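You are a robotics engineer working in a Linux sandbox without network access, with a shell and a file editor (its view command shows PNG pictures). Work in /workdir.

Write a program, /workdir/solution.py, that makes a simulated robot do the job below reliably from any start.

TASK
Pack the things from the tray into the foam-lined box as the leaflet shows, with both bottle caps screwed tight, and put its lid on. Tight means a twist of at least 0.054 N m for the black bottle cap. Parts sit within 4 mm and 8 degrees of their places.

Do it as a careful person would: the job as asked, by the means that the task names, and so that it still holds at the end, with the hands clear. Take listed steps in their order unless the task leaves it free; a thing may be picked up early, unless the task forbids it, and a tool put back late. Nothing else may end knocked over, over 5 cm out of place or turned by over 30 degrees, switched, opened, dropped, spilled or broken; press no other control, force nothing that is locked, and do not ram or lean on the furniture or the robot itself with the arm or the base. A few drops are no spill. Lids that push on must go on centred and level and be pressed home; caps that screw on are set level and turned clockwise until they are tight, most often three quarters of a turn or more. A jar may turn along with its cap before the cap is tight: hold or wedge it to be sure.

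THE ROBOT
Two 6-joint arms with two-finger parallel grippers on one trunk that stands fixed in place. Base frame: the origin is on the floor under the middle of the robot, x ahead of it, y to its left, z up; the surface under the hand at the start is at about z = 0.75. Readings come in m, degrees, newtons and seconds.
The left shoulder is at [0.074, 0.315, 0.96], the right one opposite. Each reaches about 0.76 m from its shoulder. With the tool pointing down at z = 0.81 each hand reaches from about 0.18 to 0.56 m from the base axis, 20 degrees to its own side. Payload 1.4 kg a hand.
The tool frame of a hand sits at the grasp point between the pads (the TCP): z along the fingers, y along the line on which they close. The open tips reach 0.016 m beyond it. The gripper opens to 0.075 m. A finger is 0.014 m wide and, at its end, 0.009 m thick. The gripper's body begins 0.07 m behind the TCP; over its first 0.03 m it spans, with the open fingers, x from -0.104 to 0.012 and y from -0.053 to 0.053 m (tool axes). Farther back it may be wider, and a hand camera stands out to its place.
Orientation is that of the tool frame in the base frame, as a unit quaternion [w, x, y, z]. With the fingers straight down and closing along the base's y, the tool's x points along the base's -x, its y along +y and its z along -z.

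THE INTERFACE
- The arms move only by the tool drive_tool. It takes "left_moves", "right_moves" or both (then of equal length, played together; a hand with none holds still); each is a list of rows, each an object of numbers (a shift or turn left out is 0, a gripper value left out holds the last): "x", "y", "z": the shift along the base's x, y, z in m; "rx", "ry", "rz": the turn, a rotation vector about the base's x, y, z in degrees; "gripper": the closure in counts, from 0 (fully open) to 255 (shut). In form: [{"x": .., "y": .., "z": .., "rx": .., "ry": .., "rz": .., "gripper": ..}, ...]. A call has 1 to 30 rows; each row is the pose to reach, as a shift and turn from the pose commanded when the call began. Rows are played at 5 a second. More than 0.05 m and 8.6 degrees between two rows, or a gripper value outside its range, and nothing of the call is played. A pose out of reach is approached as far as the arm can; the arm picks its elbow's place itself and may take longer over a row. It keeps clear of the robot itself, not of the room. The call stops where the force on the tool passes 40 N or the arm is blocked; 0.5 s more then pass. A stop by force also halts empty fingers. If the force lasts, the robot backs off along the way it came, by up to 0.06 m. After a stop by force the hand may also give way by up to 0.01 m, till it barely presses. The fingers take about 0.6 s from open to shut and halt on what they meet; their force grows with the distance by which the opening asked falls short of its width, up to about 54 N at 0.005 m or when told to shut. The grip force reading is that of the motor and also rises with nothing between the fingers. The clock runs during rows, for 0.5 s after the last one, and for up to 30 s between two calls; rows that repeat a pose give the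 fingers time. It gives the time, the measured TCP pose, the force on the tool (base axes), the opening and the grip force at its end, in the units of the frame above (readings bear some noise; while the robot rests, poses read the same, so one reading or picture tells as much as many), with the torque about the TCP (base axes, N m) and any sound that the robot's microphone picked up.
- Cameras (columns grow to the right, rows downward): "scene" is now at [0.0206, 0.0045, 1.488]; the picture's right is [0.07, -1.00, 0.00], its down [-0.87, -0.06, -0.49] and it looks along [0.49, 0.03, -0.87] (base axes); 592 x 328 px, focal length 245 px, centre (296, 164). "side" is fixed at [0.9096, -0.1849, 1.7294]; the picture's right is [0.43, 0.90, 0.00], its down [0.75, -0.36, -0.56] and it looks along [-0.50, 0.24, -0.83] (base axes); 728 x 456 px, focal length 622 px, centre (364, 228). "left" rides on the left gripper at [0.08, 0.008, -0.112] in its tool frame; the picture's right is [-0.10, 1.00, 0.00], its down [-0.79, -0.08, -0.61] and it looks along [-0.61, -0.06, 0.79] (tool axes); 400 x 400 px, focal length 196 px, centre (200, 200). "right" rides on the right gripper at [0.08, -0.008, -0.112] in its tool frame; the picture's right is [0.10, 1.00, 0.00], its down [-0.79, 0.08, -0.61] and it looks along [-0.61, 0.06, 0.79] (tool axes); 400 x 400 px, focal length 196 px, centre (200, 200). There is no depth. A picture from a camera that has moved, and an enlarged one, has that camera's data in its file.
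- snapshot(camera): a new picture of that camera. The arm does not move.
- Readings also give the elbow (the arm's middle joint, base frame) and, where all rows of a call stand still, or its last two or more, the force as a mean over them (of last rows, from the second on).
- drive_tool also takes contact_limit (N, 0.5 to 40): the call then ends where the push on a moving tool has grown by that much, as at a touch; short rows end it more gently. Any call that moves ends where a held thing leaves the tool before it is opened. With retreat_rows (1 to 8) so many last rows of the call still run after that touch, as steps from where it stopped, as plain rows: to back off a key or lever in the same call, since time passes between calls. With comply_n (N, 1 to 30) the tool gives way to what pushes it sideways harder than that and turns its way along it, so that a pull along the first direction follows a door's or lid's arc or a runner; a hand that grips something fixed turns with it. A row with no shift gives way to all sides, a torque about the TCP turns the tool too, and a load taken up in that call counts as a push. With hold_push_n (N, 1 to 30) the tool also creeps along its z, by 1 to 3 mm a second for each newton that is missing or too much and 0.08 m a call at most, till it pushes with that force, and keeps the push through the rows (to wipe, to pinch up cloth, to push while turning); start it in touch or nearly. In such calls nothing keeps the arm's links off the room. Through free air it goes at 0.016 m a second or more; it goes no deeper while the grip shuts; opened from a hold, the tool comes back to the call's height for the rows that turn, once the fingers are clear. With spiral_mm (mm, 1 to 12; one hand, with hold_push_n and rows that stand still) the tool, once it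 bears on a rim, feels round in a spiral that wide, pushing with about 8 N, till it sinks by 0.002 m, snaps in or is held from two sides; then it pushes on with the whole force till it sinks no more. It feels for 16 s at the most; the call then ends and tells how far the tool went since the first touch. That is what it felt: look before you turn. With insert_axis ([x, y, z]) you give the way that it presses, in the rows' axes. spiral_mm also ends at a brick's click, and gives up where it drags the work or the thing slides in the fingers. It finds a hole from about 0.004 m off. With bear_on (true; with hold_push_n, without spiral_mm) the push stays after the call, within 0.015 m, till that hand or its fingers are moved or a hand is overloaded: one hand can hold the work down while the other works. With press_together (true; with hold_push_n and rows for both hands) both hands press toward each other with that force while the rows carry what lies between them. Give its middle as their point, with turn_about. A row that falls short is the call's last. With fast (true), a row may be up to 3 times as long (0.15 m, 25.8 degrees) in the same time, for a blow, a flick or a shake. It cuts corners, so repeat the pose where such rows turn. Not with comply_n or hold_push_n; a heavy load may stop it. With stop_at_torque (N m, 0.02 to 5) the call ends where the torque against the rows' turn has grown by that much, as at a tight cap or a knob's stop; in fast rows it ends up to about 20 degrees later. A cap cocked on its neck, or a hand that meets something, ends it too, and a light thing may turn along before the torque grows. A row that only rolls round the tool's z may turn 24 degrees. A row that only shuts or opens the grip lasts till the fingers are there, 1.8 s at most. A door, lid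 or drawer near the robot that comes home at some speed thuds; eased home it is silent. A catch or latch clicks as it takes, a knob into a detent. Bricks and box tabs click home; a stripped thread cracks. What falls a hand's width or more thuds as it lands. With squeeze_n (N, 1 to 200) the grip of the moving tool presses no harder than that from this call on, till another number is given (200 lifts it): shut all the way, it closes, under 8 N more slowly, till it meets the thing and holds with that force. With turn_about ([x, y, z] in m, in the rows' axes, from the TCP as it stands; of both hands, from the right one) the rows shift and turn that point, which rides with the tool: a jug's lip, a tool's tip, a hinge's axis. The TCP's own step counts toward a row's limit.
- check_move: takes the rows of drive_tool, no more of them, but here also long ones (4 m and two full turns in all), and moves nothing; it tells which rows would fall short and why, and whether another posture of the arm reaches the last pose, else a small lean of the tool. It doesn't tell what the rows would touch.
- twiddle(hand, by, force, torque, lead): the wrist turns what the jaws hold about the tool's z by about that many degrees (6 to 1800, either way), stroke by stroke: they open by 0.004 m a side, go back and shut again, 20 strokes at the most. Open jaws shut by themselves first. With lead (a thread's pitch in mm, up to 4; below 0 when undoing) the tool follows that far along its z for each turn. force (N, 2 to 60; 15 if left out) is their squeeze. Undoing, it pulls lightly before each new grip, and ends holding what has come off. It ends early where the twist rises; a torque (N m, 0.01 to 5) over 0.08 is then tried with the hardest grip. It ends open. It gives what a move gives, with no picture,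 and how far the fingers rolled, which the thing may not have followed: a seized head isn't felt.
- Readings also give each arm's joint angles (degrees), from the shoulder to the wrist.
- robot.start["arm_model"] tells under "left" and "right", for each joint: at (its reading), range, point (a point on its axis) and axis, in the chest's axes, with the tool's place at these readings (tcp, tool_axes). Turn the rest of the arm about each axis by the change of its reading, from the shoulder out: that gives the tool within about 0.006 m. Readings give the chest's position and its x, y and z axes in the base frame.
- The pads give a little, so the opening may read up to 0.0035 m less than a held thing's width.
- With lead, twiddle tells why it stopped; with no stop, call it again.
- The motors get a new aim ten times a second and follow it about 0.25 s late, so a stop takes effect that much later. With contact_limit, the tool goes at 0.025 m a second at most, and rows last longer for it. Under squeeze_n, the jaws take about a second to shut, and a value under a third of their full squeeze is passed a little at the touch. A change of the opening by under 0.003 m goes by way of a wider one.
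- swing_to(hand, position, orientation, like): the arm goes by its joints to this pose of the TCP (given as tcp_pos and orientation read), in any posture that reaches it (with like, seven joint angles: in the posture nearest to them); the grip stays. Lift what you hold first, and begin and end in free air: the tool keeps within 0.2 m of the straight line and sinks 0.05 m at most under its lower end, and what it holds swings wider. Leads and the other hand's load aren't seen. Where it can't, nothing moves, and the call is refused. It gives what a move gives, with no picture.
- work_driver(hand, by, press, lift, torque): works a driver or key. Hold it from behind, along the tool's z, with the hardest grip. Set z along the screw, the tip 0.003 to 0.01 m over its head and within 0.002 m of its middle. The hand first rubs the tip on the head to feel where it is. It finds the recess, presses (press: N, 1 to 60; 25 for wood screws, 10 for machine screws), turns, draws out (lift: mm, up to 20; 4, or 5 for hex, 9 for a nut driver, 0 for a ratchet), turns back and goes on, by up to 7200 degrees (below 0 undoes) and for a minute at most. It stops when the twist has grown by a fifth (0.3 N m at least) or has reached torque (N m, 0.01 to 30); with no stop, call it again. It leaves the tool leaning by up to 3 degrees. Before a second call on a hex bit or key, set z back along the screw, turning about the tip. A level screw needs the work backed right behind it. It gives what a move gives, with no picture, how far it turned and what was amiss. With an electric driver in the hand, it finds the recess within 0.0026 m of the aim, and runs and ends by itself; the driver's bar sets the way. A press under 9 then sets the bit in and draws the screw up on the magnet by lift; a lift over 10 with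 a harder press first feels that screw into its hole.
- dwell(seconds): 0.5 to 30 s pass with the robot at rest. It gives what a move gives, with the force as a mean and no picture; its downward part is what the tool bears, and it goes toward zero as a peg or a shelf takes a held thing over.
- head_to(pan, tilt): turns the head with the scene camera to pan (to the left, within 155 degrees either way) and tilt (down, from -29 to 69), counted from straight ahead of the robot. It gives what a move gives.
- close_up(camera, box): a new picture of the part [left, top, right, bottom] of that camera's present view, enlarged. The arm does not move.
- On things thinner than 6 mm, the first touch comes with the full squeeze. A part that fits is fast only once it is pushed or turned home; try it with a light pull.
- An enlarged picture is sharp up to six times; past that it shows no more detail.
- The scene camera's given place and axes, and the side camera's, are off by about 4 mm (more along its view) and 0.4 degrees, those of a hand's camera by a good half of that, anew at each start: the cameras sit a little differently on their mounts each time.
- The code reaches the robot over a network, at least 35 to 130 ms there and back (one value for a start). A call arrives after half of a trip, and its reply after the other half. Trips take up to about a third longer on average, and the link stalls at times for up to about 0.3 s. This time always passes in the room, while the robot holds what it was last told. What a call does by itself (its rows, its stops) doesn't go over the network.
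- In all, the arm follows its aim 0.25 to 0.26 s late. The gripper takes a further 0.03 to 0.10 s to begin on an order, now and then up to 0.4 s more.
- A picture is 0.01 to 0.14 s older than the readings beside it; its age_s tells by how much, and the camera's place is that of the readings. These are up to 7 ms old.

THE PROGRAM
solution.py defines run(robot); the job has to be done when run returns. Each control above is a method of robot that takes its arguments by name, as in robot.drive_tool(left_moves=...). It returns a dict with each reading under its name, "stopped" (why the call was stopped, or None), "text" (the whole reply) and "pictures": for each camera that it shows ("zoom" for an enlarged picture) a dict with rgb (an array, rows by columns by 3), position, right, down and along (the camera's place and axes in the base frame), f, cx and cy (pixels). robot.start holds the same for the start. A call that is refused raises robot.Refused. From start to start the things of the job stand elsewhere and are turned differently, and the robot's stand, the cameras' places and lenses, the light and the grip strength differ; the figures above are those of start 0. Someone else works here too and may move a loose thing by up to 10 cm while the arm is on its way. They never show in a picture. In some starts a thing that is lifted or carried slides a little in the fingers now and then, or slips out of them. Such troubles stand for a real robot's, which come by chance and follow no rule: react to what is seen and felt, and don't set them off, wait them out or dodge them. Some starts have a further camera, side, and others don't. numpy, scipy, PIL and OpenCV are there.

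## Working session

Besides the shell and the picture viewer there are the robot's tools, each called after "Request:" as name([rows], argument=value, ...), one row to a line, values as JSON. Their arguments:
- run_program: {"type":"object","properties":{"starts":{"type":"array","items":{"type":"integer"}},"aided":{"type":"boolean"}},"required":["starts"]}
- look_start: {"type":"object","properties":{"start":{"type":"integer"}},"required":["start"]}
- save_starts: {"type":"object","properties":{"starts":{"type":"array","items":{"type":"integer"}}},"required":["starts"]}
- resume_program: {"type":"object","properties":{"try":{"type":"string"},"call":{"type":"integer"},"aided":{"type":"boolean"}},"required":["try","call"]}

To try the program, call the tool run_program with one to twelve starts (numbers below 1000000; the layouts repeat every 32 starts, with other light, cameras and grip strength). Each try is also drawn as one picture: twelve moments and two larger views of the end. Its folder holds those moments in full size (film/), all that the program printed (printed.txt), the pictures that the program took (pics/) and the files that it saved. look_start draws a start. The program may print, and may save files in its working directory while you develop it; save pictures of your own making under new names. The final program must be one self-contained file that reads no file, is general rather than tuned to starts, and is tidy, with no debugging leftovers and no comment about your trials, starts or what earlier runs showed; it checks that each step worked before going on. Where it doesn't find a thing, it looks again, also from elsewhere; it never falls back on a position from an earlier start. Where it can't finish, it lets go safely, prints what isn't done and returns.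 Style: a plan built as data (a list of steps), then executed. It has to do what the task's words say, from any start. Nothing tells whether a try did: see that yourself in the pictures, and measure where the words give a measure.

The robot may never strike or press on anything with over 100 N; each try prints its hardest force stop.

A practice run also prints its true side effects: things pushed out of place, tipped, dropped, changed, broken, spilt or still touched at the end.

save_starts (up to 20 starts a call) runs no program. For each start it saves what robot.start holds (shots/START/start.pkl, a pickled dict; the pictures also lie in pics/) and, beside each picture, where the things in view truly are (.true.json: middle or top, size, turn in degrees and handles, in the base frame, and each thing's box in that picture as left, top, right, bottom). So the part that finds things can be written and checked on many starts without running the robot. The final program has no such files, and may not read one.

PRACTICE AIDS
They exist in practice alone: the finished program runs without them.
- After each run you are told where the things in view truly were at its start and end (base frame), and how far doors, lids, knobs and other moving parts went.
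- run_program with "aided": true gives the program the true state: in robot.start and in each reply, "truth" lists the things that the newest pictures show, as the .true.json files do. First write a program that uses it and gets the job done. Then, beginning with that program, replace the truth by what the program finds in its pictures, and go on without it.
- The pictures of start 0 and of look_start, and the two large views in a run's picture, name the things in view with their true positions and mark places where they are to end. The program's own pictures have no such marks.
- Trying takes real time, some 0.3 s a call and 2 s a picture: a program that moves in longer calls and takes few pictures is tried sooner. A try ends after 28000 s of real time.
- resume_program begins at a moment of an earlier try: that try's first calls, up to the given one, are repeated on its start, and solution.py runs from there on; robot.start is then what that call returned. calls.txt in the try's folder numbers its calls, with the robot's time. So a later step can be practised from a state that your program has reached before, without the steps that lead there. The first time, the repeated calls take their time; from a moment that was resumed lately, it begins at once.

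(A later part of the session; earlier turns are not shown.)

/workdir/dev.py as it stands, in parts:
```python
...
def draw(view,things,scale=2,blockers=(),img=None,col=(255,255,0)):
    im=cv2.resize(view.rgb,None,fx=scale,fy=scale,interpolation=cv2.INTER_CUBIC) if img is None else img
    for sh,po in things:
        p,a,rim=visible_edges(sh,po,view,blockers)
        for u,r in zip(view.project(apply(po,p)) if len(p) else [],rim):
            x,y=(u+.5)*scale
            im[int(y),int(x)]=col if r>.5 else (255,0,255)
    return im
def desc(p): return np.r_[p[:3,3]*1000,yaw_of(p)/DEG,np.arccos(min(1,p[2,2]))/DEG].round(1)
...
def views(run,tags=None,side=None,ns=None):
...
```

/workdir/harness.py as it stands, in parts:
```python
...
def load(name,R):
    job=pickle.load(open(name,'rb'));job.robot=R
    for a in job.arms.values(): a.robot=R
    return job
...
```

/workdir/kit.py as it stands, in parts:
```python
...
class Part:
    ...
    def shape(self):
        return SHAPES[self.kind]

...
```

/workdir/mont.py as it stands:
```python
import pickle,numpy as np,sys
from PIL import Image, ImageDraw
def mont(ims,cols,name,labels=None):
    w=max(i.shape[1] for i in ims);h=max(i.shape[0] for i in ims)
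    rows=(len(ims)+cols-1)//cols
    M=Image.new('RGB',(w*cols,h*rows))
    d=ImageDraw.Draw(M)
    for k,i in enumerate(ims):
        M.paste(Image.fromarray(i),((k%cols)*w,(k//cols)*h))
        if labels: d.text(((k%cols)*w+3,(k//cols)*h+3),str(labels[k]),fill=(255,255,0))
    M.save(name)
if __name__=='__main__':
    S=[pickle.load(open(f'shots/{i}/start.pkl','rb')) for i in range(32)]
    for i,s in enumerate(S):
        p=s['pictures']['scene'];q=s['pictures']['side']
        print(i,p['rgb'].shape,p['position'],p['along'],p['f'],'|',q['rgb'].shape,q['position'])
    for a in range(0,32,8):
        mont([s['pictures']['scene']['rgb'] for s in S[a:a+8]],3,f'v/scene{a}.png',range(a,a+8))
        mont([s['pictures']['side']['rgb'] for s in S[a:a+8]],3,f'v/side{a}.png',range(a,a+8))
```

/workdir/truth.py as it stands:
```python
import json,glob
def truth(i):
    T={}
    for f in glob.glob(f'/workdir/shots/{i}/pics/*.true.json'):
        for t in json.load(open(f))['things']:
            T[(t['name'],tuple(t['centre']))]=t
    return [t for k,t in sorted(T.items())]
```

```bash
cd /workdir; python - <<'E'
import glob,re
for f in sorted(glob.glob('runs/025*/log.txt')):
    print('##',f);cur='';prev=''
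    for l in open(f):
        if ' cost ' in l: cur=l.split('] ')[1][:38]
        m=re.search(r' hold ([\d.]+) ([\d.]+) (\d+) \[.*?\] (\[.*\])',l)
        if m and float(m[2])-float(m[1])>0.07: print(l.split()[0],cur,'| after',prev,m[1],m[2],m[3],m[4])
        w=l.split('] ')[1].split() if '] ' in l else ['']
        prev=w[0] if w else ''
E
sed -n '/screw on the teal/,/saved 6/p' runs/025_start100/log.txt | cut -c1-170 | head -90
```

```text
## runs/025_start100/log.txt
[147 brown bottle brown bottle left final c | after grip 0.61 0.79 115 [3.0 -0.3 -2.7 | 0.1 2.1 -0.5]
[179 cap teal cap left final cost 2.9 slant | after grip 0.49 0.65 43 [1.4 1.2 -0.9 | 4.1 -4.2 -0.0]
[181 cap teal cap left final cost 2.9 slant | after replanned 0.7 0.8 44 [0.7 0.4 -1.5 | -3.1 3.2 -0.0]
[201 cap teal cap left final cost 2.8 slant | after grip 0.48 0.58 42 [2.1 -0.7 -0.1 | -1.3 -5.4 -0.0]
[338 heater None left rest cost 6.0 slant 3 | after opening 0.59 0.84 248 [-0.3 0.6 -2.2 | 1.2 0.2 0.1]
[506 cap brown cap left final cost 4.2 slan | after in 0.47 0.61 39 [-1.2 1.0 -1.1 | 2.6 4.0 0.1]
[572 cap brown cap left final cost 4.2 slan | after sight 0.49 0.56 38 [2.4 -1.2 2.2 | -3.2 -5.4 0.1]
[608 cap brown cap left final cost 4.2 slan | after in 0.56 0.64 34 [2.8 -1.6 -0.4 | 0.1 0.1 -0.0]
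[722 soap soap left final cost 4.6 slant 30 | after opening 0.74 0.82 80 [-0.9 0.2 -1.9 | 0.2 -1.4 -0.1]
[1018 heater heater left final cost 2.6 slan | after opening 0.58 0.67 104 [-1.9 -0.5 -2.6 | -0.1 -0.3 -0.1]
[1121 white reel white reel right final cost | after opening 0.7 0.8 141 [-3.6 0.4 -2.4 | 0.2 1.3 -0.0]
[1359 plasters plasters left final cost 3.6  | after grip 0.74 0.89 85 [0.7 -0.2 -1.6 | 0.1 0.9 0.4]
[1390 cotton buds cotton buds left final cos | after grip 0.52 0.76 87 [2.2 -1.2 -0.3 | -0.8 0.2 0.5]
## runs/025_start96/log.txt
[150 cap teal cap left final cost 3.6 slant | after grip 0.62 0.73 43 [-0.1 -0.3 2.5 | 1.7 0.7 0.0]
[238 battery None left rest cost 4.0 slant  | after opening 0.61 0.72 117 [-0.1 -0.0 -3.5 | 0.4 -0.7 -0.1]
[270 cap brown cap left final cost 2.4 slan | after grip 0.53 0.74 43 [2.0 -0.9 2.2 | -1.0 -2.1 -0.0]
[416 battery left battery left final cost 3 | after grip 0.73 0.8 123 [0.0 -0.4 -1.9 | -0.0 -0.7 -0.1]
[419 battery left battery left final cost 3 | after opening 0.74 0.82 121 [-2.7 -0.9 3.7 | -0.7 1.6 -0.4]
[421 battery left battery left final cost 3 | after box 0.84 0.92 103 [3.6 0.4 -0.6 | 0.5 -1.3 0.6]
[452 battery right battery left final cost  | after grip 0.7 0.86 84 [-1.9 0.3 -3.9 | 0.1 -0.9 -0.3]
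[461 battery right battery left final cost  | after box 0.69 0.93 93 [-4.7 0.5 3.4 | 0.1 2.9 -0.3]
[545 battery right battery left final cost  | after box 0.72 0.79 95 [-2.5 -0.7 1.3 | -0.4 1.7 0.3]
[549 battery right battery left final cost  | after in 0.67 0.76 106 [-16.2 -1.0 8.4 | -0.7 8.7 -0.4]
[574 battery right battery left final cost  | after replanned 0.75 0.9 90 [15.4 1.1 -8.5 | 0.2 -7.5 -0.1]
[578 battery right battery left final cost  | after box 0.59 0.91 109 [-7.2 -2.5 0.6 | -0.4 1.5 0.7]
[693 heater heater left final cost 2.6 slan | after grip 0.66 0.74 105 [-0.8 0.3 -1.9 | -0.1 0.9 0.1]
[748 white reel white reel left final cost  | after grip 0.52 0.66 138 [-0.6 -0.6 2.8 | -0.4 0.6 -0.2]
[778 green tube green tube left final cost  | after opening 0.76 0.84 94 [2.0 0.3 -1.8 | 0.2 -2.3 0.1]
[828 thread thread left rest cost 6.8 slant | after grip 0.74 0.85 74 [-1.7 -0.2 -0.4 | 0.0 -0.6 0.1]
[859 thread thread right final cost 4.0 sla | after box 0.84 0.95 16 [1.7 0.0 1.2 | 0.0 -0.7 0.0]
[878 plasters plasters left final cost 3.6  | after grip 0.67 0.79 86 [-4.9 -0.2 -1.8 | 0.1 2.5 0.0]
[892 plasters plasters left final cost 3.6  | after in 0.85 0.92 30 [2.6 -0.1 1.9 | -0.0 -1.9 -0.1]
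[901 plasters plasters left final cost 3.6  | after in 0.84 0.91 29 [2.7 -0.1 1.9 | -0.0 -2.0 -0.1]
## runs/025_start97/log.txt
[210 cap teal cap right final cost 2.7 slan | after in 0.61 0.69 43 [0.4 1.1 -0.9 | 1.2 -0.5 0.0]
[269 cap brown cap right final cost 2.9 sla | after grip 0.74 0.96 40 [0.3 0.0 1.2 | -0.0 -0.1 0.0]
[552 white reel white reel left final cost  | after grip 0.53 0.69 144 [-1.7 0.1 4.3 | 0.3 0.9 1.3]
[677 plasters plasters left final cost 4.4  | after opening 0.85 0.93 80 [1.5 -0.0 1.6 | 0.3 0.4 0.1]
[698 cotton buds cotton buds left final cos | after grip 0.69 0.86 85 [-1.6 0.4 -0.9 | 0.2 -1.3 0.0]
## runs/025_start99/log.txt
[234 teal bottle teal bottle left askew cos | after askew 0.3 0.41 125 [-0.3 -2.4 10.6 | -6.1 0.1 0.5]
[238 teal bottle teal bottle left askew cos | after replanned 0.41 0.54 113 [-0.4 -4.0 -6.9 | -5.8 0.2 0.0]
[165 261s 45c] == screw on the teal bottle's cap 1
[165 261s 51c] cap teal cap left final cost 2.9 slant 15 tilt 0 [-2.654 -2.654 23.106] [-0.707  0.707  0.   ]
[168 272s 51c]  sight 0.81 62 [0.3 0.8 0.3 | -0.1 -0.0 -0.2]
[169 272s 51c]  around box 0.0 0
[172 276s 51c]  sight 0.62 73 [0.2 -0.5 0.1 | -0.1 -0.0 0.0]
[173 277s 51c]  down [1.0 0.5 -0.4 | -0.3 0.1 0.2] [-0.7  0.3  0.8]
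[175 278s 51c]  sight 0.59 62 [0.2 -0.3 0.1 | -0.0 -0.0 -0.0]
[176 280s 51c]  grip 0.0199 0.020622053116575258 [-0.7 -0.7 0.5 | 0.1 -0.2 -0.0] [-2.3  0.4  1.4]
[179 283s 52c]  hold 0.49 0.65 43 [-0.0 0.3 0.0 | -0.2 0.1 0.0] [1.4 1.2 -0.9 | 4.1 -4.2 -0.0]
[179 283s 52c]  opening 0.0199
[179 283s 59c]  replanned False 4.962000728311837
[181 293s 59c]  hold 0.7 0.8 44 [0.1 -0.0 -0.2 | -0.0 -0.0 -0.0] [0.7 0.4 -1.5 | -3.1 3.2 -0.0]
[182 293s 59c]  around box 0.0 0
[185 298s 59c]  set down [0.2 -0.1 -1.9 | 0.0 -0.2 0.1] [-0.4 -0.1  3. ]
[189 302s 59c]  sight 0.71 60 [-2.8 -0.4 0.2 | 0.0 0.0 -0.1]
[189 302s 63c] cap teal cap left final cost 2.8 slant 15 tilt 0 [-3.625  0.971 23.106] [0.259 0.966 0.   ]
[191 308s 63c]  sight 0.79 60 [0.1 -0.8 0.2 | 0.0 -0.0 -0.0]
[192 308s 63c]  around box 0.0 0
[195 311s 63c]  sight 0.67 62 [-0.0 -0.4 0.1 | 0.1 -0.0 -0.0]
[196 313s 63c]  down [0.2 0.5 -0.2 | -0.0 -0.1 -0.2] [0.3 0.2 0.8]
[197 313s 63c]  sight 0.61 62 [0.1 0.3 0.1 | -0.0 -0.0 -0.0]
[198 314s 63c]  grip 0.0197 0.020622053116575258 [-0.1 -0.2 0.7 | -0.1 -0.1 0.0] [0.6 0.3 0.8]
[201 318s 63c]  hold 0.48 0.58 42 [0.6 -0.3 0.5 | -0.0 -0.2 -0.0] [2.1 -0.7 -0.1 | -1.3 -5.4 -0.0]
[201 318s 63c]  opening 0.0197
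[201 318s 74c]  replanned False 5.090061121347249
[203 330s 74c]  hold 0.7 0.74 45 [-0.0 -0.0 -0.2 | -0.1 0.1 -0.0] [0.5 -0.2 -1.2 | 1.2 5.0 -0.0]
[204 330s 74c]  around box 0.0 0
[207 334s 74c]  set down [0.3 -1.2 0.3 | -0.3 0.2 -0.0] [-0.4  0.9  4. ]
[211 339s 74c]  sight 0.79 60 [-1.4 0.3 0.0 | 0.0 0.0 0.1]
[211 339s 77c] cap teal cap left final cost 2.8 slant 15 tilt -0 [-3.625  0.971 23.106] [0.259 0.966 0.   ]
[213 343s 77c]  sight 0.78 60 [0.2 0.1 0.2 | 0.0 0.0 -0.0]
[214 343s 77c]  around box 0.0 0
[216 345s 77c]  sight 0.69 63 [0.2 -1.0 0.2 | 0.1 -0.0 -0.0]
[217 347s 77c]  down [0.6 0.1 -0.5 | 0.0 0.0 -0.3] [-1.   0.1  0.6]
[218 347s 77c]  sight 0.61 62 [-0.0 0.2 -0.0 | -0.0 -0.0 -0.0]
[219 348s 77c]  grip 0.0196 0.020622053116575258 [0.7 1.0 1.9 | -0.4 0.1 0.1] [-0.3 -0.5  0.4]
[222 351s 77c]  hold 0.48 0.52 42 [1.0 -0.7 1.1 | -0.3 -0.5 -0.0] [1.9 -0.7 0.9 | -1.1 -4.3 -0.0]
[222 351s 77c]  opening 0.0196
[224 356s 77c]  hold 0.67 0.74 46 [0.9 -0.2 0.9 | -0.0 -0.3 -0.0] [2.6 -1.0 -0.1 | -0.6 -1.7 -0.0]
[224 356s 78c]  box 0.89 776 [0.7 1.4 0.3 | 0.1 -0.0 0.1]
[225 356s 78c]  sight 0.64 114 [0.2 -0.9 -0.0 | 0.1 -0.1 0.8]
[229 360s 78c]  hold 0.57 0.6 43 [0.1 0.1 0.1 | 0.0 -0.0 0.0] [-0.1 -0.2 -0.1 | 0.2 0.4 -0.1]
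[229 360s 78c]  box 0.9 162 [0.1 0.3 -0.2 | -0.0 0.0 -0.0]
[229 360s 78c]  at [0.9 -0.8 12.8 | -0.1 -0.3 0.0]
[238 369s 78c]  in [1.1 0.4 -1.9 | 0.1 -0.4 -0.1] [ 1.2 -1.2  1.5]
[240 370s 78c]  hold 0.57 0.58 43 [-0.1 -0.1 -0.0 | 0.0 0.2 -0.0] [-0.3 -0.1 0.1 | 0.1 0.4 -0.0]
[240 370s 78c]  box 0.93 138 [0.4 -1.0 1.3 | 0.0 -0.0 -0.1]
[240 370s 78c]  at [-1.4 0.0 3.8 | -0.2 0.3 -0.1]
[243 373s 78c]  in [1.5 0.7 -3.2 | 0.1 -0.6 -0.0] [ 1.1 -0.8  2.1]
[245 374s 78c]  hold 0.6 0.59 42 [-0.2 -0.2 -0.1 | 0.2 0.2 -0.0] [-0.4 -0.1 0.0 | 0.1 0.8 -0.0]
[245 374s 78c]  box 0.93 137 [-0.5 -0.1 -0.8 | -0.1 0.1 -0.1]
[245 374s 78c]  at [0.0 0.6 5.6 | 0.2 -0.1 0.1]
[252 382s 78c]  in [0.8 -0.1 -6.8 | -0.0 -0.4 0.1] [-0.3 -1.1 -0.6]
[257 386s 78c]  box 0.91 208 [0.1 0.1 -0.1 | -0.0 0.1 0.0]
[257 386s 78c]  seated 0.79 0.79 [-0.3 -0.1 0.1 | -0.5 -0.6 0.1] [-0.0 -0.2 -0.1 | -0.5 -0.9 0.1]
[257 386s 79c] screw right 204.0 0.0
[264 400s 79c]  sight 0.8 71 [0.3 -0.4 -0.5 | 0.0 -0.0 0.0]
[269 402s 79c]  around box 0.95 823
[275 406s 79c]  sight 0.82 71 [-0.1 0.4 -0.3 | 0.0 0.0 0.0]
[276 408s 79c]  down [-0.1 -0.2 -0.4 | 0.1 -0.1 -0.1] [-0.8 -0.1  0.3]
[279 419s 79c]  twist 198  [-2.1 -2.0 1.3 | 0.6 0.1 -162.3] [-0.01  0.01  0.05] [ 3.5 -0.2 -0.6] 0.0201 []
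[285 441s 79c]  twist 198  [-2.4 -0.9 1.0 | 0.1 -0.3 -162.2] [-0.03 -0.01  0.07] [ 0.6 -0.8  0.1] 0.0201 []
[293 464s 79c]  twist 156 stopped in row 26 (right hand): the torque gr [-0.8 0.2 1.0 | 0.4 0.9 155.1] [0.   0.01 0.04] [-0.5 -0.5 -0.4] 0.0202 []
[300 476s 79c]  twist 6 stopped in row 3 (right hand): the torque gre [-0.9 -0.9 0.2 | 0.0 -0.0 8.1] [-0.01  0.    0.  ] [1.  1.  1.6] 0.0199 []
[310 484s 80c]  box 0.95 268 [-0.6 -0.6 -0.4 | 0.0 -0.1 0.1]
[310 484s 80c]  screwed 558 0.87 [0.4 0.5 -1.4 | -1.3 0.5 0.1] [ 18.351 -55.161  60.356]
[310 484s 80c] saved 6
```

```bash
cd /workdir; grep -n "around cotton" runs/025*/log.txt; grep " inspect" runs/025_start96/log.txt | head -18; grep -h " seated" runs/025*/log.txt | awk '{print $5,$6}' | sort | head -20 | tr '\n' ';'; head -30 t15.py t16.py | cut -c1-220
```

```text
runs/025_start100/log.txt:320:[677 1074s 152c]  around cotton buds 0.26 0.18 149
runs/025_start96/log.txt:196:[374 612s 100c]  around cotton buds 0.18 0.09 83
runs/025_start96/log.txt:319:[625 925s 126c]  around cotton buds 0.44 0.31 149
runs/025_start99/log.txt:116:[240 493s 122c]  around cotton buds 0.03 0.02 106
[957 1363s 157c]  inspect left battery 0.88 669 [-1.6 -0.1 0.1 | -0.3 0.0 -0.2]
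[957 1363s 157c]  inspect right battery 0.55 738 [-0.1 -0.2 0.4 | -0.0 -0.4 -0.2]
[957 1363s 157c]  inspect teal bottle 0.77 313 [-0.1 -0.4 0.3 | -0.5 -0.2 -1.7]
[957 1363s 157c]  inspect red reel 0.77 413 [0.5 -0.4 0.3 | -0.2 -0.4 -0.5]
[957 1363s 157c]  inspect soap 0.84 280 [0.4 -0.4 0.8 | 1.0 -0.4 0.7]
[957 1363s 157c]  inspect charger 0.81 457 [0.4 -0.1 0.2 | 0.2 0.1 0.5]
[957 1363s 158c]  inspect green tube 0.75 315 [0.2 -1.3 1.0 | -0.6 -0.1 -0.3]
[957 1363s 158c]  inspect plasters 0.86 240 [0.1 0.2 0.6 | 0.3 0.3 0.3]
[957 1363s 158c]  inspect thread 0.84 136 [-0.6 -0.5 0.3 | 0.2 -0.3 0.2]
[957 1363s 158c]  inspect adaptor 0.78 403 [0.3 -0.3 -0.3 | -0.2 0.3 0.4]
[957 1363s 158c]  inspect white reel 0.83 572 [0.4 0.1 0.3 | -0.4 0.3 -0.4]
[957 1363s 158c]  inspect white tube 0.78 270 [-0.4 -0.2 -0.7 | 0.1 0.5 0.3]
[957 1363s 158c]  inspect brown cap 0.82 235 [-0.2 0.7 0.8 | 0.6 0.4 -0.0]
[957 1363s 158c]  inspect teal cap 0.8 233 [0.2 0.4 1.2 | 0.3 -0.2 -0.0]
[957 1363s 158c]  inspect brown bottle 0.83 268 [0.1 -0.4 0.1 | 0.2 0.7 -0.0]
[957 1363s 158c]  inspect heater 0.79 707 [-0.3 0.4 0.2 | 0.8 0.4 0.5]
[957 1363s 158c]  inspect cotton buds 0.82 297 [-0.4 1.2 -0.7 | 0.6 -0.2 -0.5]
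0.63 0.64;0.63 0.64;0.67 0.66;0.67 0.71;0.68 0.68;0.7 0.48;0.72 0.71;0.73 0.56;0.73 0.7;0.74 0.51;0.74 0.69;0.74 0.74;0.75 0.79;0.76 0.61;0.76 0.68;0.77 0.77;0.78 0.78;0.78 0.78;0.78 0.8;0.79 0.79;==> t15.py <==
from dev import *
for run in ('010_start4','010_start17'):
    D=pickle.load(open(f'runs/{run}/D.pkl','rb'))
    E=np.array([(apply(forward(d[2]),[0,0,.04])-apply(forward(d[1]),[0,0,.04]))[0]/MM for d in D]).reshape(5,31,3)
    print(run)
    for k in range(5): print(E[k,23:].T.round(1).tolist())

==> t16.py <==
from dev import *
rec={n:r for n,_,_,r in loadall('runs/012_start17/rec.pkl')}
F=loadall('runs/012_start17/fits.pkl')
for jn,n,side,kind in ((143,160,'left','charger'),(143,162,'left','charger'),(295,315,'right','thread'),(275,292,'left','white tube'),(330,335,'right','cotton buds')):
    job=pickle.load(open(f'runs/012_start17/job{jn}.pkl','rb'));a=job.arms[side];a.joints=read_joints(rec[n],side);a.opening=rec[n][side+'_opening'];t=a.tool
    print(kind,n,'opening',a.opening,(a.joints/DEG).round())
    for p in job.parts+[None]:
        o=[(p.pose,p.shape.solids)] if p else [(job.box,job.box_shape.solids[:4])]
        c=np.array([clearance([s],t,o)[0] for s in a.hand()])/MM
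        if c.min()<10 and (p is None or p.kind!=kind): print('  ',p and p.kind,c.round(1),(apply(inverse(t)@p.pose,p.shape.corners[1::2])/MM).round().tolist() if p else '')
```

```bash
cd /workdir; cat > t48.py <<'E'
from dev import *
from harness import load
ims=[]
for run,jn,ns in (('025_start100',7,[676,677]),('025_start96',7,[373,374]),('025_start96',8,[624,625])):
    job=pickle.load(open(f'runs/{run}/job{jn}.pkl','rb'))
    for v in views(run,ns=ns):
        im=draw(v,[(p.shape,p.pose) for p in job.parts if p.kind=='cotton buds'],2 if v.rgb.shape[0]<500 else 1)
        ims.append(cv2.resize(im,(530,530),interpolation=cv2.INTER_AREA))
    print(desc([p for p in job.parts if p.kind=='cotton buds'][0].pose))
mont(ims,3,'v/a.png',['']*6)
E
python t48.py; grep -h "cotton" runs/025_start100/log.txt runs/025_start96/log.txt | cut -c1-150; grep -l "Job\|Packer" t*.py
```

```text
[546.6 218.2 753.1  35.3   0. ]
[490.4 439.3 754.8  72.6   0. ]
[485.9 441.6 753.9  66.3   0. ]
[79 135s 24c] seek cotton buds True 0.94 [0.547 0.218 0.753] 1.0
[677 1074s 152c]  around cotton buds 0.26 0.18 149
[677 1074s 152c] TROUBLE pack the soap and the batteries Lost('the cotton buds is not where it was') check_around:1565<reach_round:1741<pick:1753<pack
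[707 1130s 157c] seek cotton buds True 1.07 [0.547 0.218 0.753] 1.0
[1374 1949s 216c] cotton buds cotton buds left final cost 3.3 slant 30 tilt -0 [-5.    0.   64.66] [0. 1. 0.]
[1420 2013s 219c]  inspect cotton buds 0.86 292 [-1.0 1.5 -1.2 | 0.0 0.4 0.7]
[1469 2105s 222c]  inspect cotton buds 0.88 314 [-0.9 0.5 -0.3 | -0.5 0.3 0.9]
[73 131s 24c] seek cotton buds True 0.95 [0.49  0.439 0.755] 1.0
[374 612s 100c]  around cotton buds 0.18 0.09 83
[374 612s 100c] TROUBLE pack the soap and the batteries Lost('the cotton buds is not where it was') check_around:1565<reach_round:1741<pick:1753<pack:
[405 670s 107c] seek cotton buds True 0.9 [0.486 0.442 0.754] 1.0
[625 925s 126c]  around cotton buds 0.44 0.31 149
[625 925s 126c] TROUBLE pack the plugs Lost('the cotton buds is not where it was') check_around:1565<reach_round:1741<pick:1753<pack:1682<attempt:2020
[651 977s 132c] seek cotton buds True 0.91 [0.486 0.441 0.753] 1.0
[915 1299s 155c] cotton buds cotton buds left final cost 2.6 slant 0 tilt 0 [ 0.  0. 71.] [0. 1. 0.]
[957 1363s 158c]  inspect cotton buds 0.82 297 [-0.4 1.2 -0.7 | 0.6 -0.2 -0.5]
t13.py
t17.py
t26.py
```

View /workdir/v/a.png

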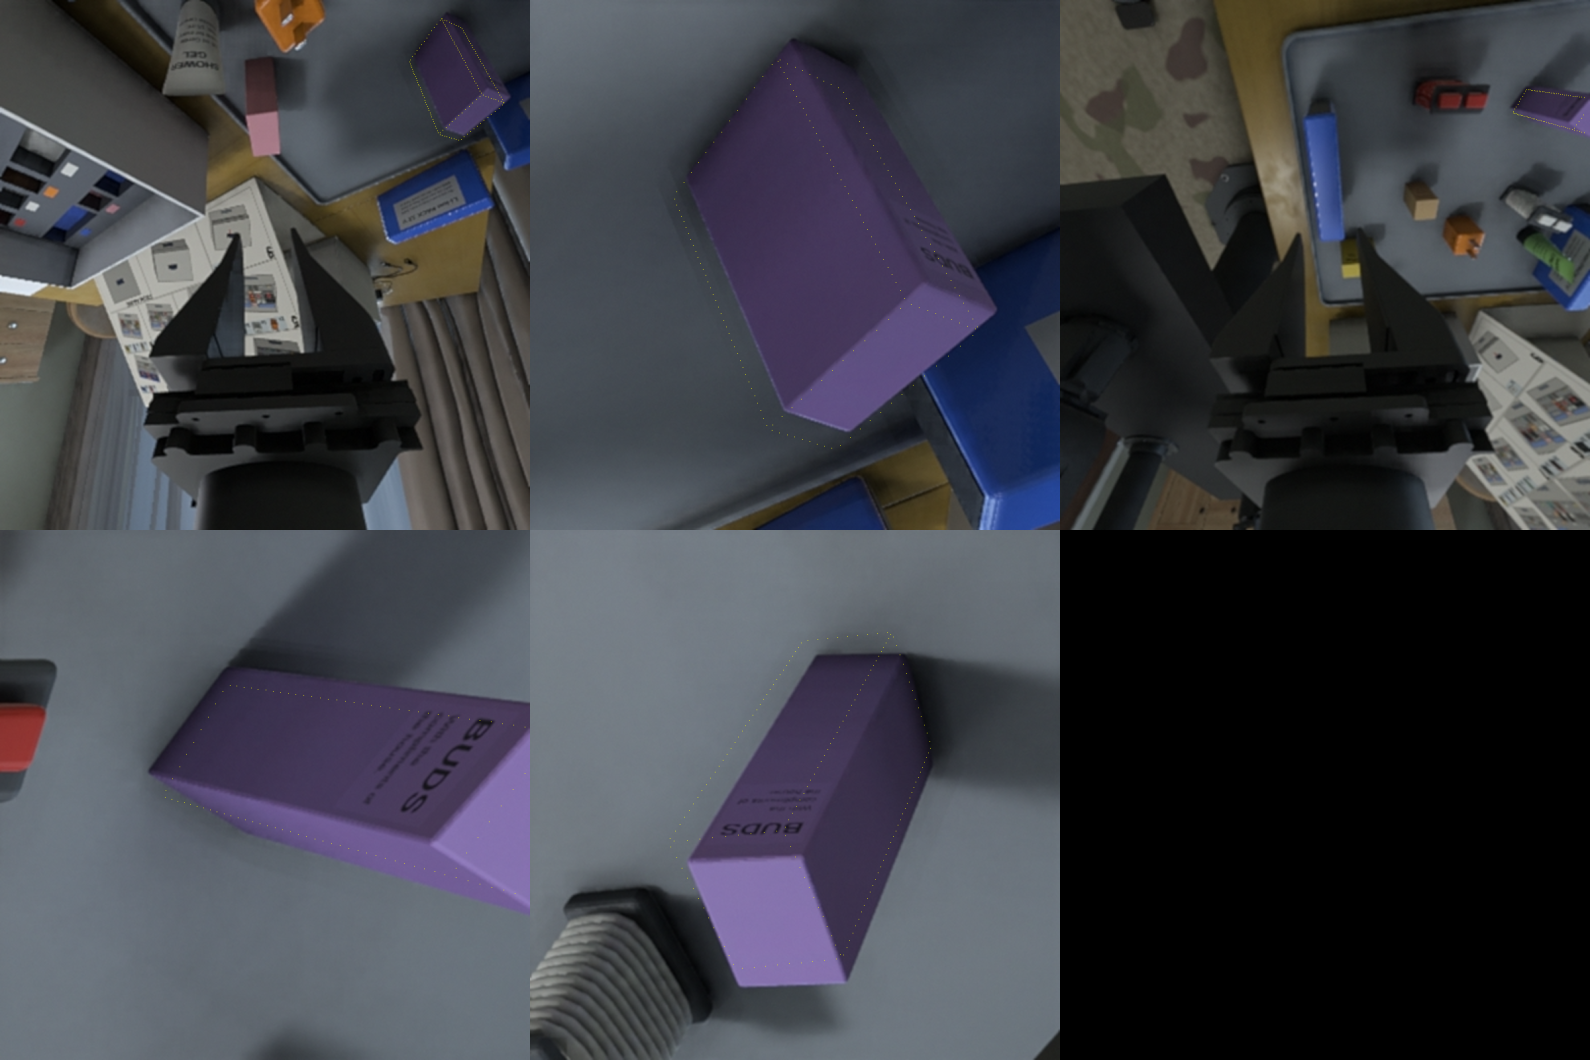

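```bash
cd /workdir; python - <<'E'
import glob,re,collections
G=collections.defaultdict(list)
for f in sorted(glob.glob('runs/0*/log.txt')):
    cur=''
    for l in open(f):
        if ' cost ' in l and 'slant' in l: w=l.split('] ')[1].split(' cost')[0].split();cur=' '.join(w[:2] if w[0] in('teal','brown','red','white','green','cotton') else w[:1])+(' askew' if 'askew' in l else '')
        m=re.search(r'  grip ([\d.]+) ([\d.]+)',l)
        if m: G[cur].append('%.1f/%.0f'%(float(m[1])*1e3,float(m[2])*1e3))
for k,v in sorted(G.items()): print(k,' '.join(v))
E
sed -n 96,116p runs/025_start99/log.txt | cut -c1-260; cat t13.py t26.py
```

```text
 22.7/24 23.0/24 23.1/24 19.0/20 22.7/23 22.6/23 25.6/27 26.2/27 0.3/30 17.3/18 17.2/18 17.3/18 17.6/18 18.8/20 18.7/20 24.5/26 16.5/18
adaptor 29.3/30 29.2/30 29.1/30
battery 23.0/23 22.7/23 22.6/23 22.5/23 23.0/23
battery askew 22.6/36 22.7/36
brown bottle 22.9/24 23.1/24 22.9/24 23.0/24 22.7/24 22.8/24 22.9/24 23.0/24 23.0/24 23.0/24
cap 19.8/20 19.9/20 19.9/21 19.7/21 19.9/21 19.7/21 19.6/21 19.3/21 20.0/21 20.0/21 19.5/21 19.9/21
charger 25.9/27 25.8/27 25.9/27
cotton buds 24.8/26 24.3/26 24.5/26
green tube 14.6/18 14.0/18 14.7/18
heater 48.7/50 26.0/27 26.0/27 26.1/27
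left 22.6/23 22.5/23 22.7/23 22.6/23
left askew 22.9/44 22.6/36
lid 13.3/14 13.3/14 43.0/44 13.2/14 13.0/14 13.2/14 12.9/14 13.1/14 13.2/14 13.0/14 13.2/14 13.0/14 13.4/14
plasters 16.9/18 16.6/18 16.7/18 16.9/18
red reel 16.9/18 17.2/18 17.2/18
right 22.9/23
soap 33.2/34 19.6/20 32.9/34 19.5/20 33.0/34 18.8/20 32.9/34
soap askew 18.8/28
teal bottle 22.9/24 23.3/24 23.1/24 22.8/24 22.9/24 23.0/24 22.9/24 23.1/24 22.9/24
teal bottle askew 24.1/32
thread 19.1/20 18.8/20 18.8/20 18.9/20 18.7/20 18.4/20
white reel 36.8/38 17.0/18 16.8/18 17.1/18 17.0/18
white tube 13.5/18 11.6/18 14.8/18
[190 408s 110c] TROUBLE pack the bottles Lost('the teal bottle is not where it was') sight:1541<pick:1754<pack:1682<attempt:2020
[190 408s 110c] == pack the bottles 2
[195 417s 110c] spot 0.8 467 [ 0.443 -0.478  0.752] -86.90609850674602
[195 417s 111c] spot 0.92 698 [ 0.441 -0.161  0.752] -90.07961940946585
[195 417s 111c] follow [-0.1 -0.0 0.0 | 0.0 0.0 -0.0] False
[219 464s 112c] tray 0.75 1041 [-2.3 -0.2 2.2 | -0.1 -0.0 -0.0]
[219 464s 116c] seek teal bottle True 0.84 [0.634 0.145 0.755] 1.0
[219 464s 117c] teal bottle teal bottle left askew cost 8.1 slant 46 tilt 10 [  3.193 -10.788  51.02 ] [-0.951 -0.255  0.174]
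[221 473s 117c]  sight 0.62 120 [1.6 -2.4 -0.0 | 0.0 -0.0 -1.0]
[222 473s 117c]  around box 0.81 279
[226 477s 117c]  sight 0.6 95 [-1.2 -0.9 -0.8 | 0.1 -0.1 -0.1]
[227 479s 117c]  down [-0.8 -0.4 -0.5 | 0.3 -0.0 0.1] [ 0.3 -0.1  0.9]
[228 479s 117c]  sight 0.55 41 [0.7 0.2 -0.2 | -0.0 0.1 0.0]
[229 480s 117c]  grip 0.0241 0.032 [3.7 -3.0 3.6 | 0.2 0.0 -0.3] [2.4 0.5 0.8]
[234 485s 118c]  askew [(np.float64(0.34), '[-1.1 1.8 1.3 | 1.6 0.7 0.2]'), (np.float64(0.32), '[-0.2 -0.1 -0.4 | -0.1 -0.3 -5.5]'), (np.float64(0.3), '[2.4 0.4 1.9 | 0.6 -0.8 -9.8]'), (np.float64(0.23), '[5.2 -0.8 1.4 | 0.4 -8.3 -13.6]')] [8.7 -1.1 0.7 | -0.0
[234 485s 118c]  hold 0.3 0.41 125 [-0.5 0.2 0.4 | 0.1 0.1 0.2] [-0.3 -2.4 10.6 | -6.1 0.1 0.5]
[234 485s 118c]  opening 0.0233
[234 485s 121c]  replanned False 8.725213792067162
[238 493s 122c]  hold 0.41 0.54 113 [-0.2 0.1 0.7 | 0.2 -0.1 0.1] [-0.4 -4.0 -6.9 | -5.8 0.2 0.0]
[239 493s 122c]  around box 0.7 92
[240 493s 122c]  around cotton buds 0.03 0.02 106
from dev import *
import os
ORDER=[['teal bottle','brown bottle'],['soap','left battery','right battery'],['charger','heater','adaptor'],['red reel','white reel'],['green tube','white tube'],['thread','cotton buds','plasters']]
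for i in map(int,sys.argv[1:]):
    s=pickle.load(open(f'shots/{i}/start.pkl','rb'));job=Job(Fake(s));job.find_furniture();T=truth(i);b=[t for t in T if 'box' in t['name']][0]
    job.box=standing(*b['centre'][:2],.75,b['yaw']*DEG);P=[list(p) for p in truthposes(T)];arms=list(job.arms.values());t0=time.process_time();o=[];done=set()
    if len(P)!=15: print('only',len(P))
    def obs(k): return job.fixed+[(job.box,job.box_shape.solids),(job.tray,TRAY.solids),(job.lid,LID.solids)]+[(p,SHAPES[n].solids) for j,(n,p) in enumerate(P) if j!=k]
    for step in ORDER:
        for name in step:
            kind=name.split()[-1] if 'battery' in name else name
            ks=[j for j,(n,p) in enumerate(P) if n==kind and j not in done]
            if not ks: continue
            x,y,*_=POCKETS[name];goal=job.box@shift(x*MM,y*MM,.01)@turn(Z,np.array([0,np.pi]));txt=''
            for tries in range(5):
                legs=[]
                for k in ks:
                    O=obs(k);tw=np.array([0,-12,12,-24,24,-36,36]);p=P[k][1];c=shift(*apply(p,SHAPES[kind].middle)[0])
                    R=resting_places(SHAPES[kind],job.tray,[o_ for o_ in O if o_[1] is not TRAY.solids and o_ is not job.fixed[0]],p[2,2]>.9)
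                    leg=first_leg(arms,grasps_for(kind),([p],[0]),(goal,[0,0]),R,O)
                    if leg is None:
                        leg=first_leg(arms,grasps_for(kind),(c@turn(Z,tw*DEG)@inverse(c)@p,abs(tw)/12),(goal,[0,0]),R,O)
                        if leg: txt+='~'
                    if leg: legs.append((leg.cost,k,leg))
                if not legs:
                    k=ks[0];g=grasps_for(kind);tk=[np.isfinite(station_costs(a,P[k][1],g,obs(k))).sum() for a in arms];tk0=[np.isfinite(station_costs(a,P[k][1],g,job.fixed)).sum() for a in arms];lv=[np.isfinite(station_costs(a,goal[0],g,obs(k))).sum() for a in arms]
                    txt+='!!%s%s%s'%(np.array(tk),np.array(tk0),np.array(lv));P[k][1]=goal[0];break
                _,k,leg=min(legs,key=lambda l:l[0]);ks=[k];P[k][1]=leg.end
                txt+=leg.arm.side[0].upper()+'%d'%np.round(np.arccos(np.clip(-(leg.start@leg.grasp)[2,2],-1,1))/DEG)
                if leg.final: break
            done.add(k);o.append((name[:2]+name.split()[-1][:2] if ' ' in name else name[:4])+':'+txt)
    print(i,'%.0fs'%(time.process_time()-t0),' '.join(o),flush=True)
from dev import *
from PIL import Image
def starts():
    for i in range(32): yield i,pickle.load(open(f'shots/{i}/start.pkl','rb')),truth(i)
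    for run in sorted(os.listdir('runs')):
        if run[:3]>='016' and os.path.exists(f'runs/{run}/truth.pkl'):
            s=loadall(f'runs/{run}/rec.pkl')[0][3]
            for c,p in s['pictures'].items(): p['rgb']=np.array(Image.open(f'runs/{run}/pics/000_{c}.png').convert('RGB'))
            yield run[9:],s,pickle.load(open(f'runs/{run}/truth.pkl','rb'))
for i,s,T in starts():
    job=Job(Fake(s));job.find_furniture();b=[t for t in T if 'box' in t['name'] and 'lid' not in t['name']][0]
    t=job.tray[:2,3]-(job.box[:2,3]-b['centre'][:2])
    print(i,(t*1e3).round().astype(int),round(yaw_of(job.tray)/DEG,1),((job.box[:2,3]-b['centre'][:2])*1e3).round().astype(int),end=' | ')
```

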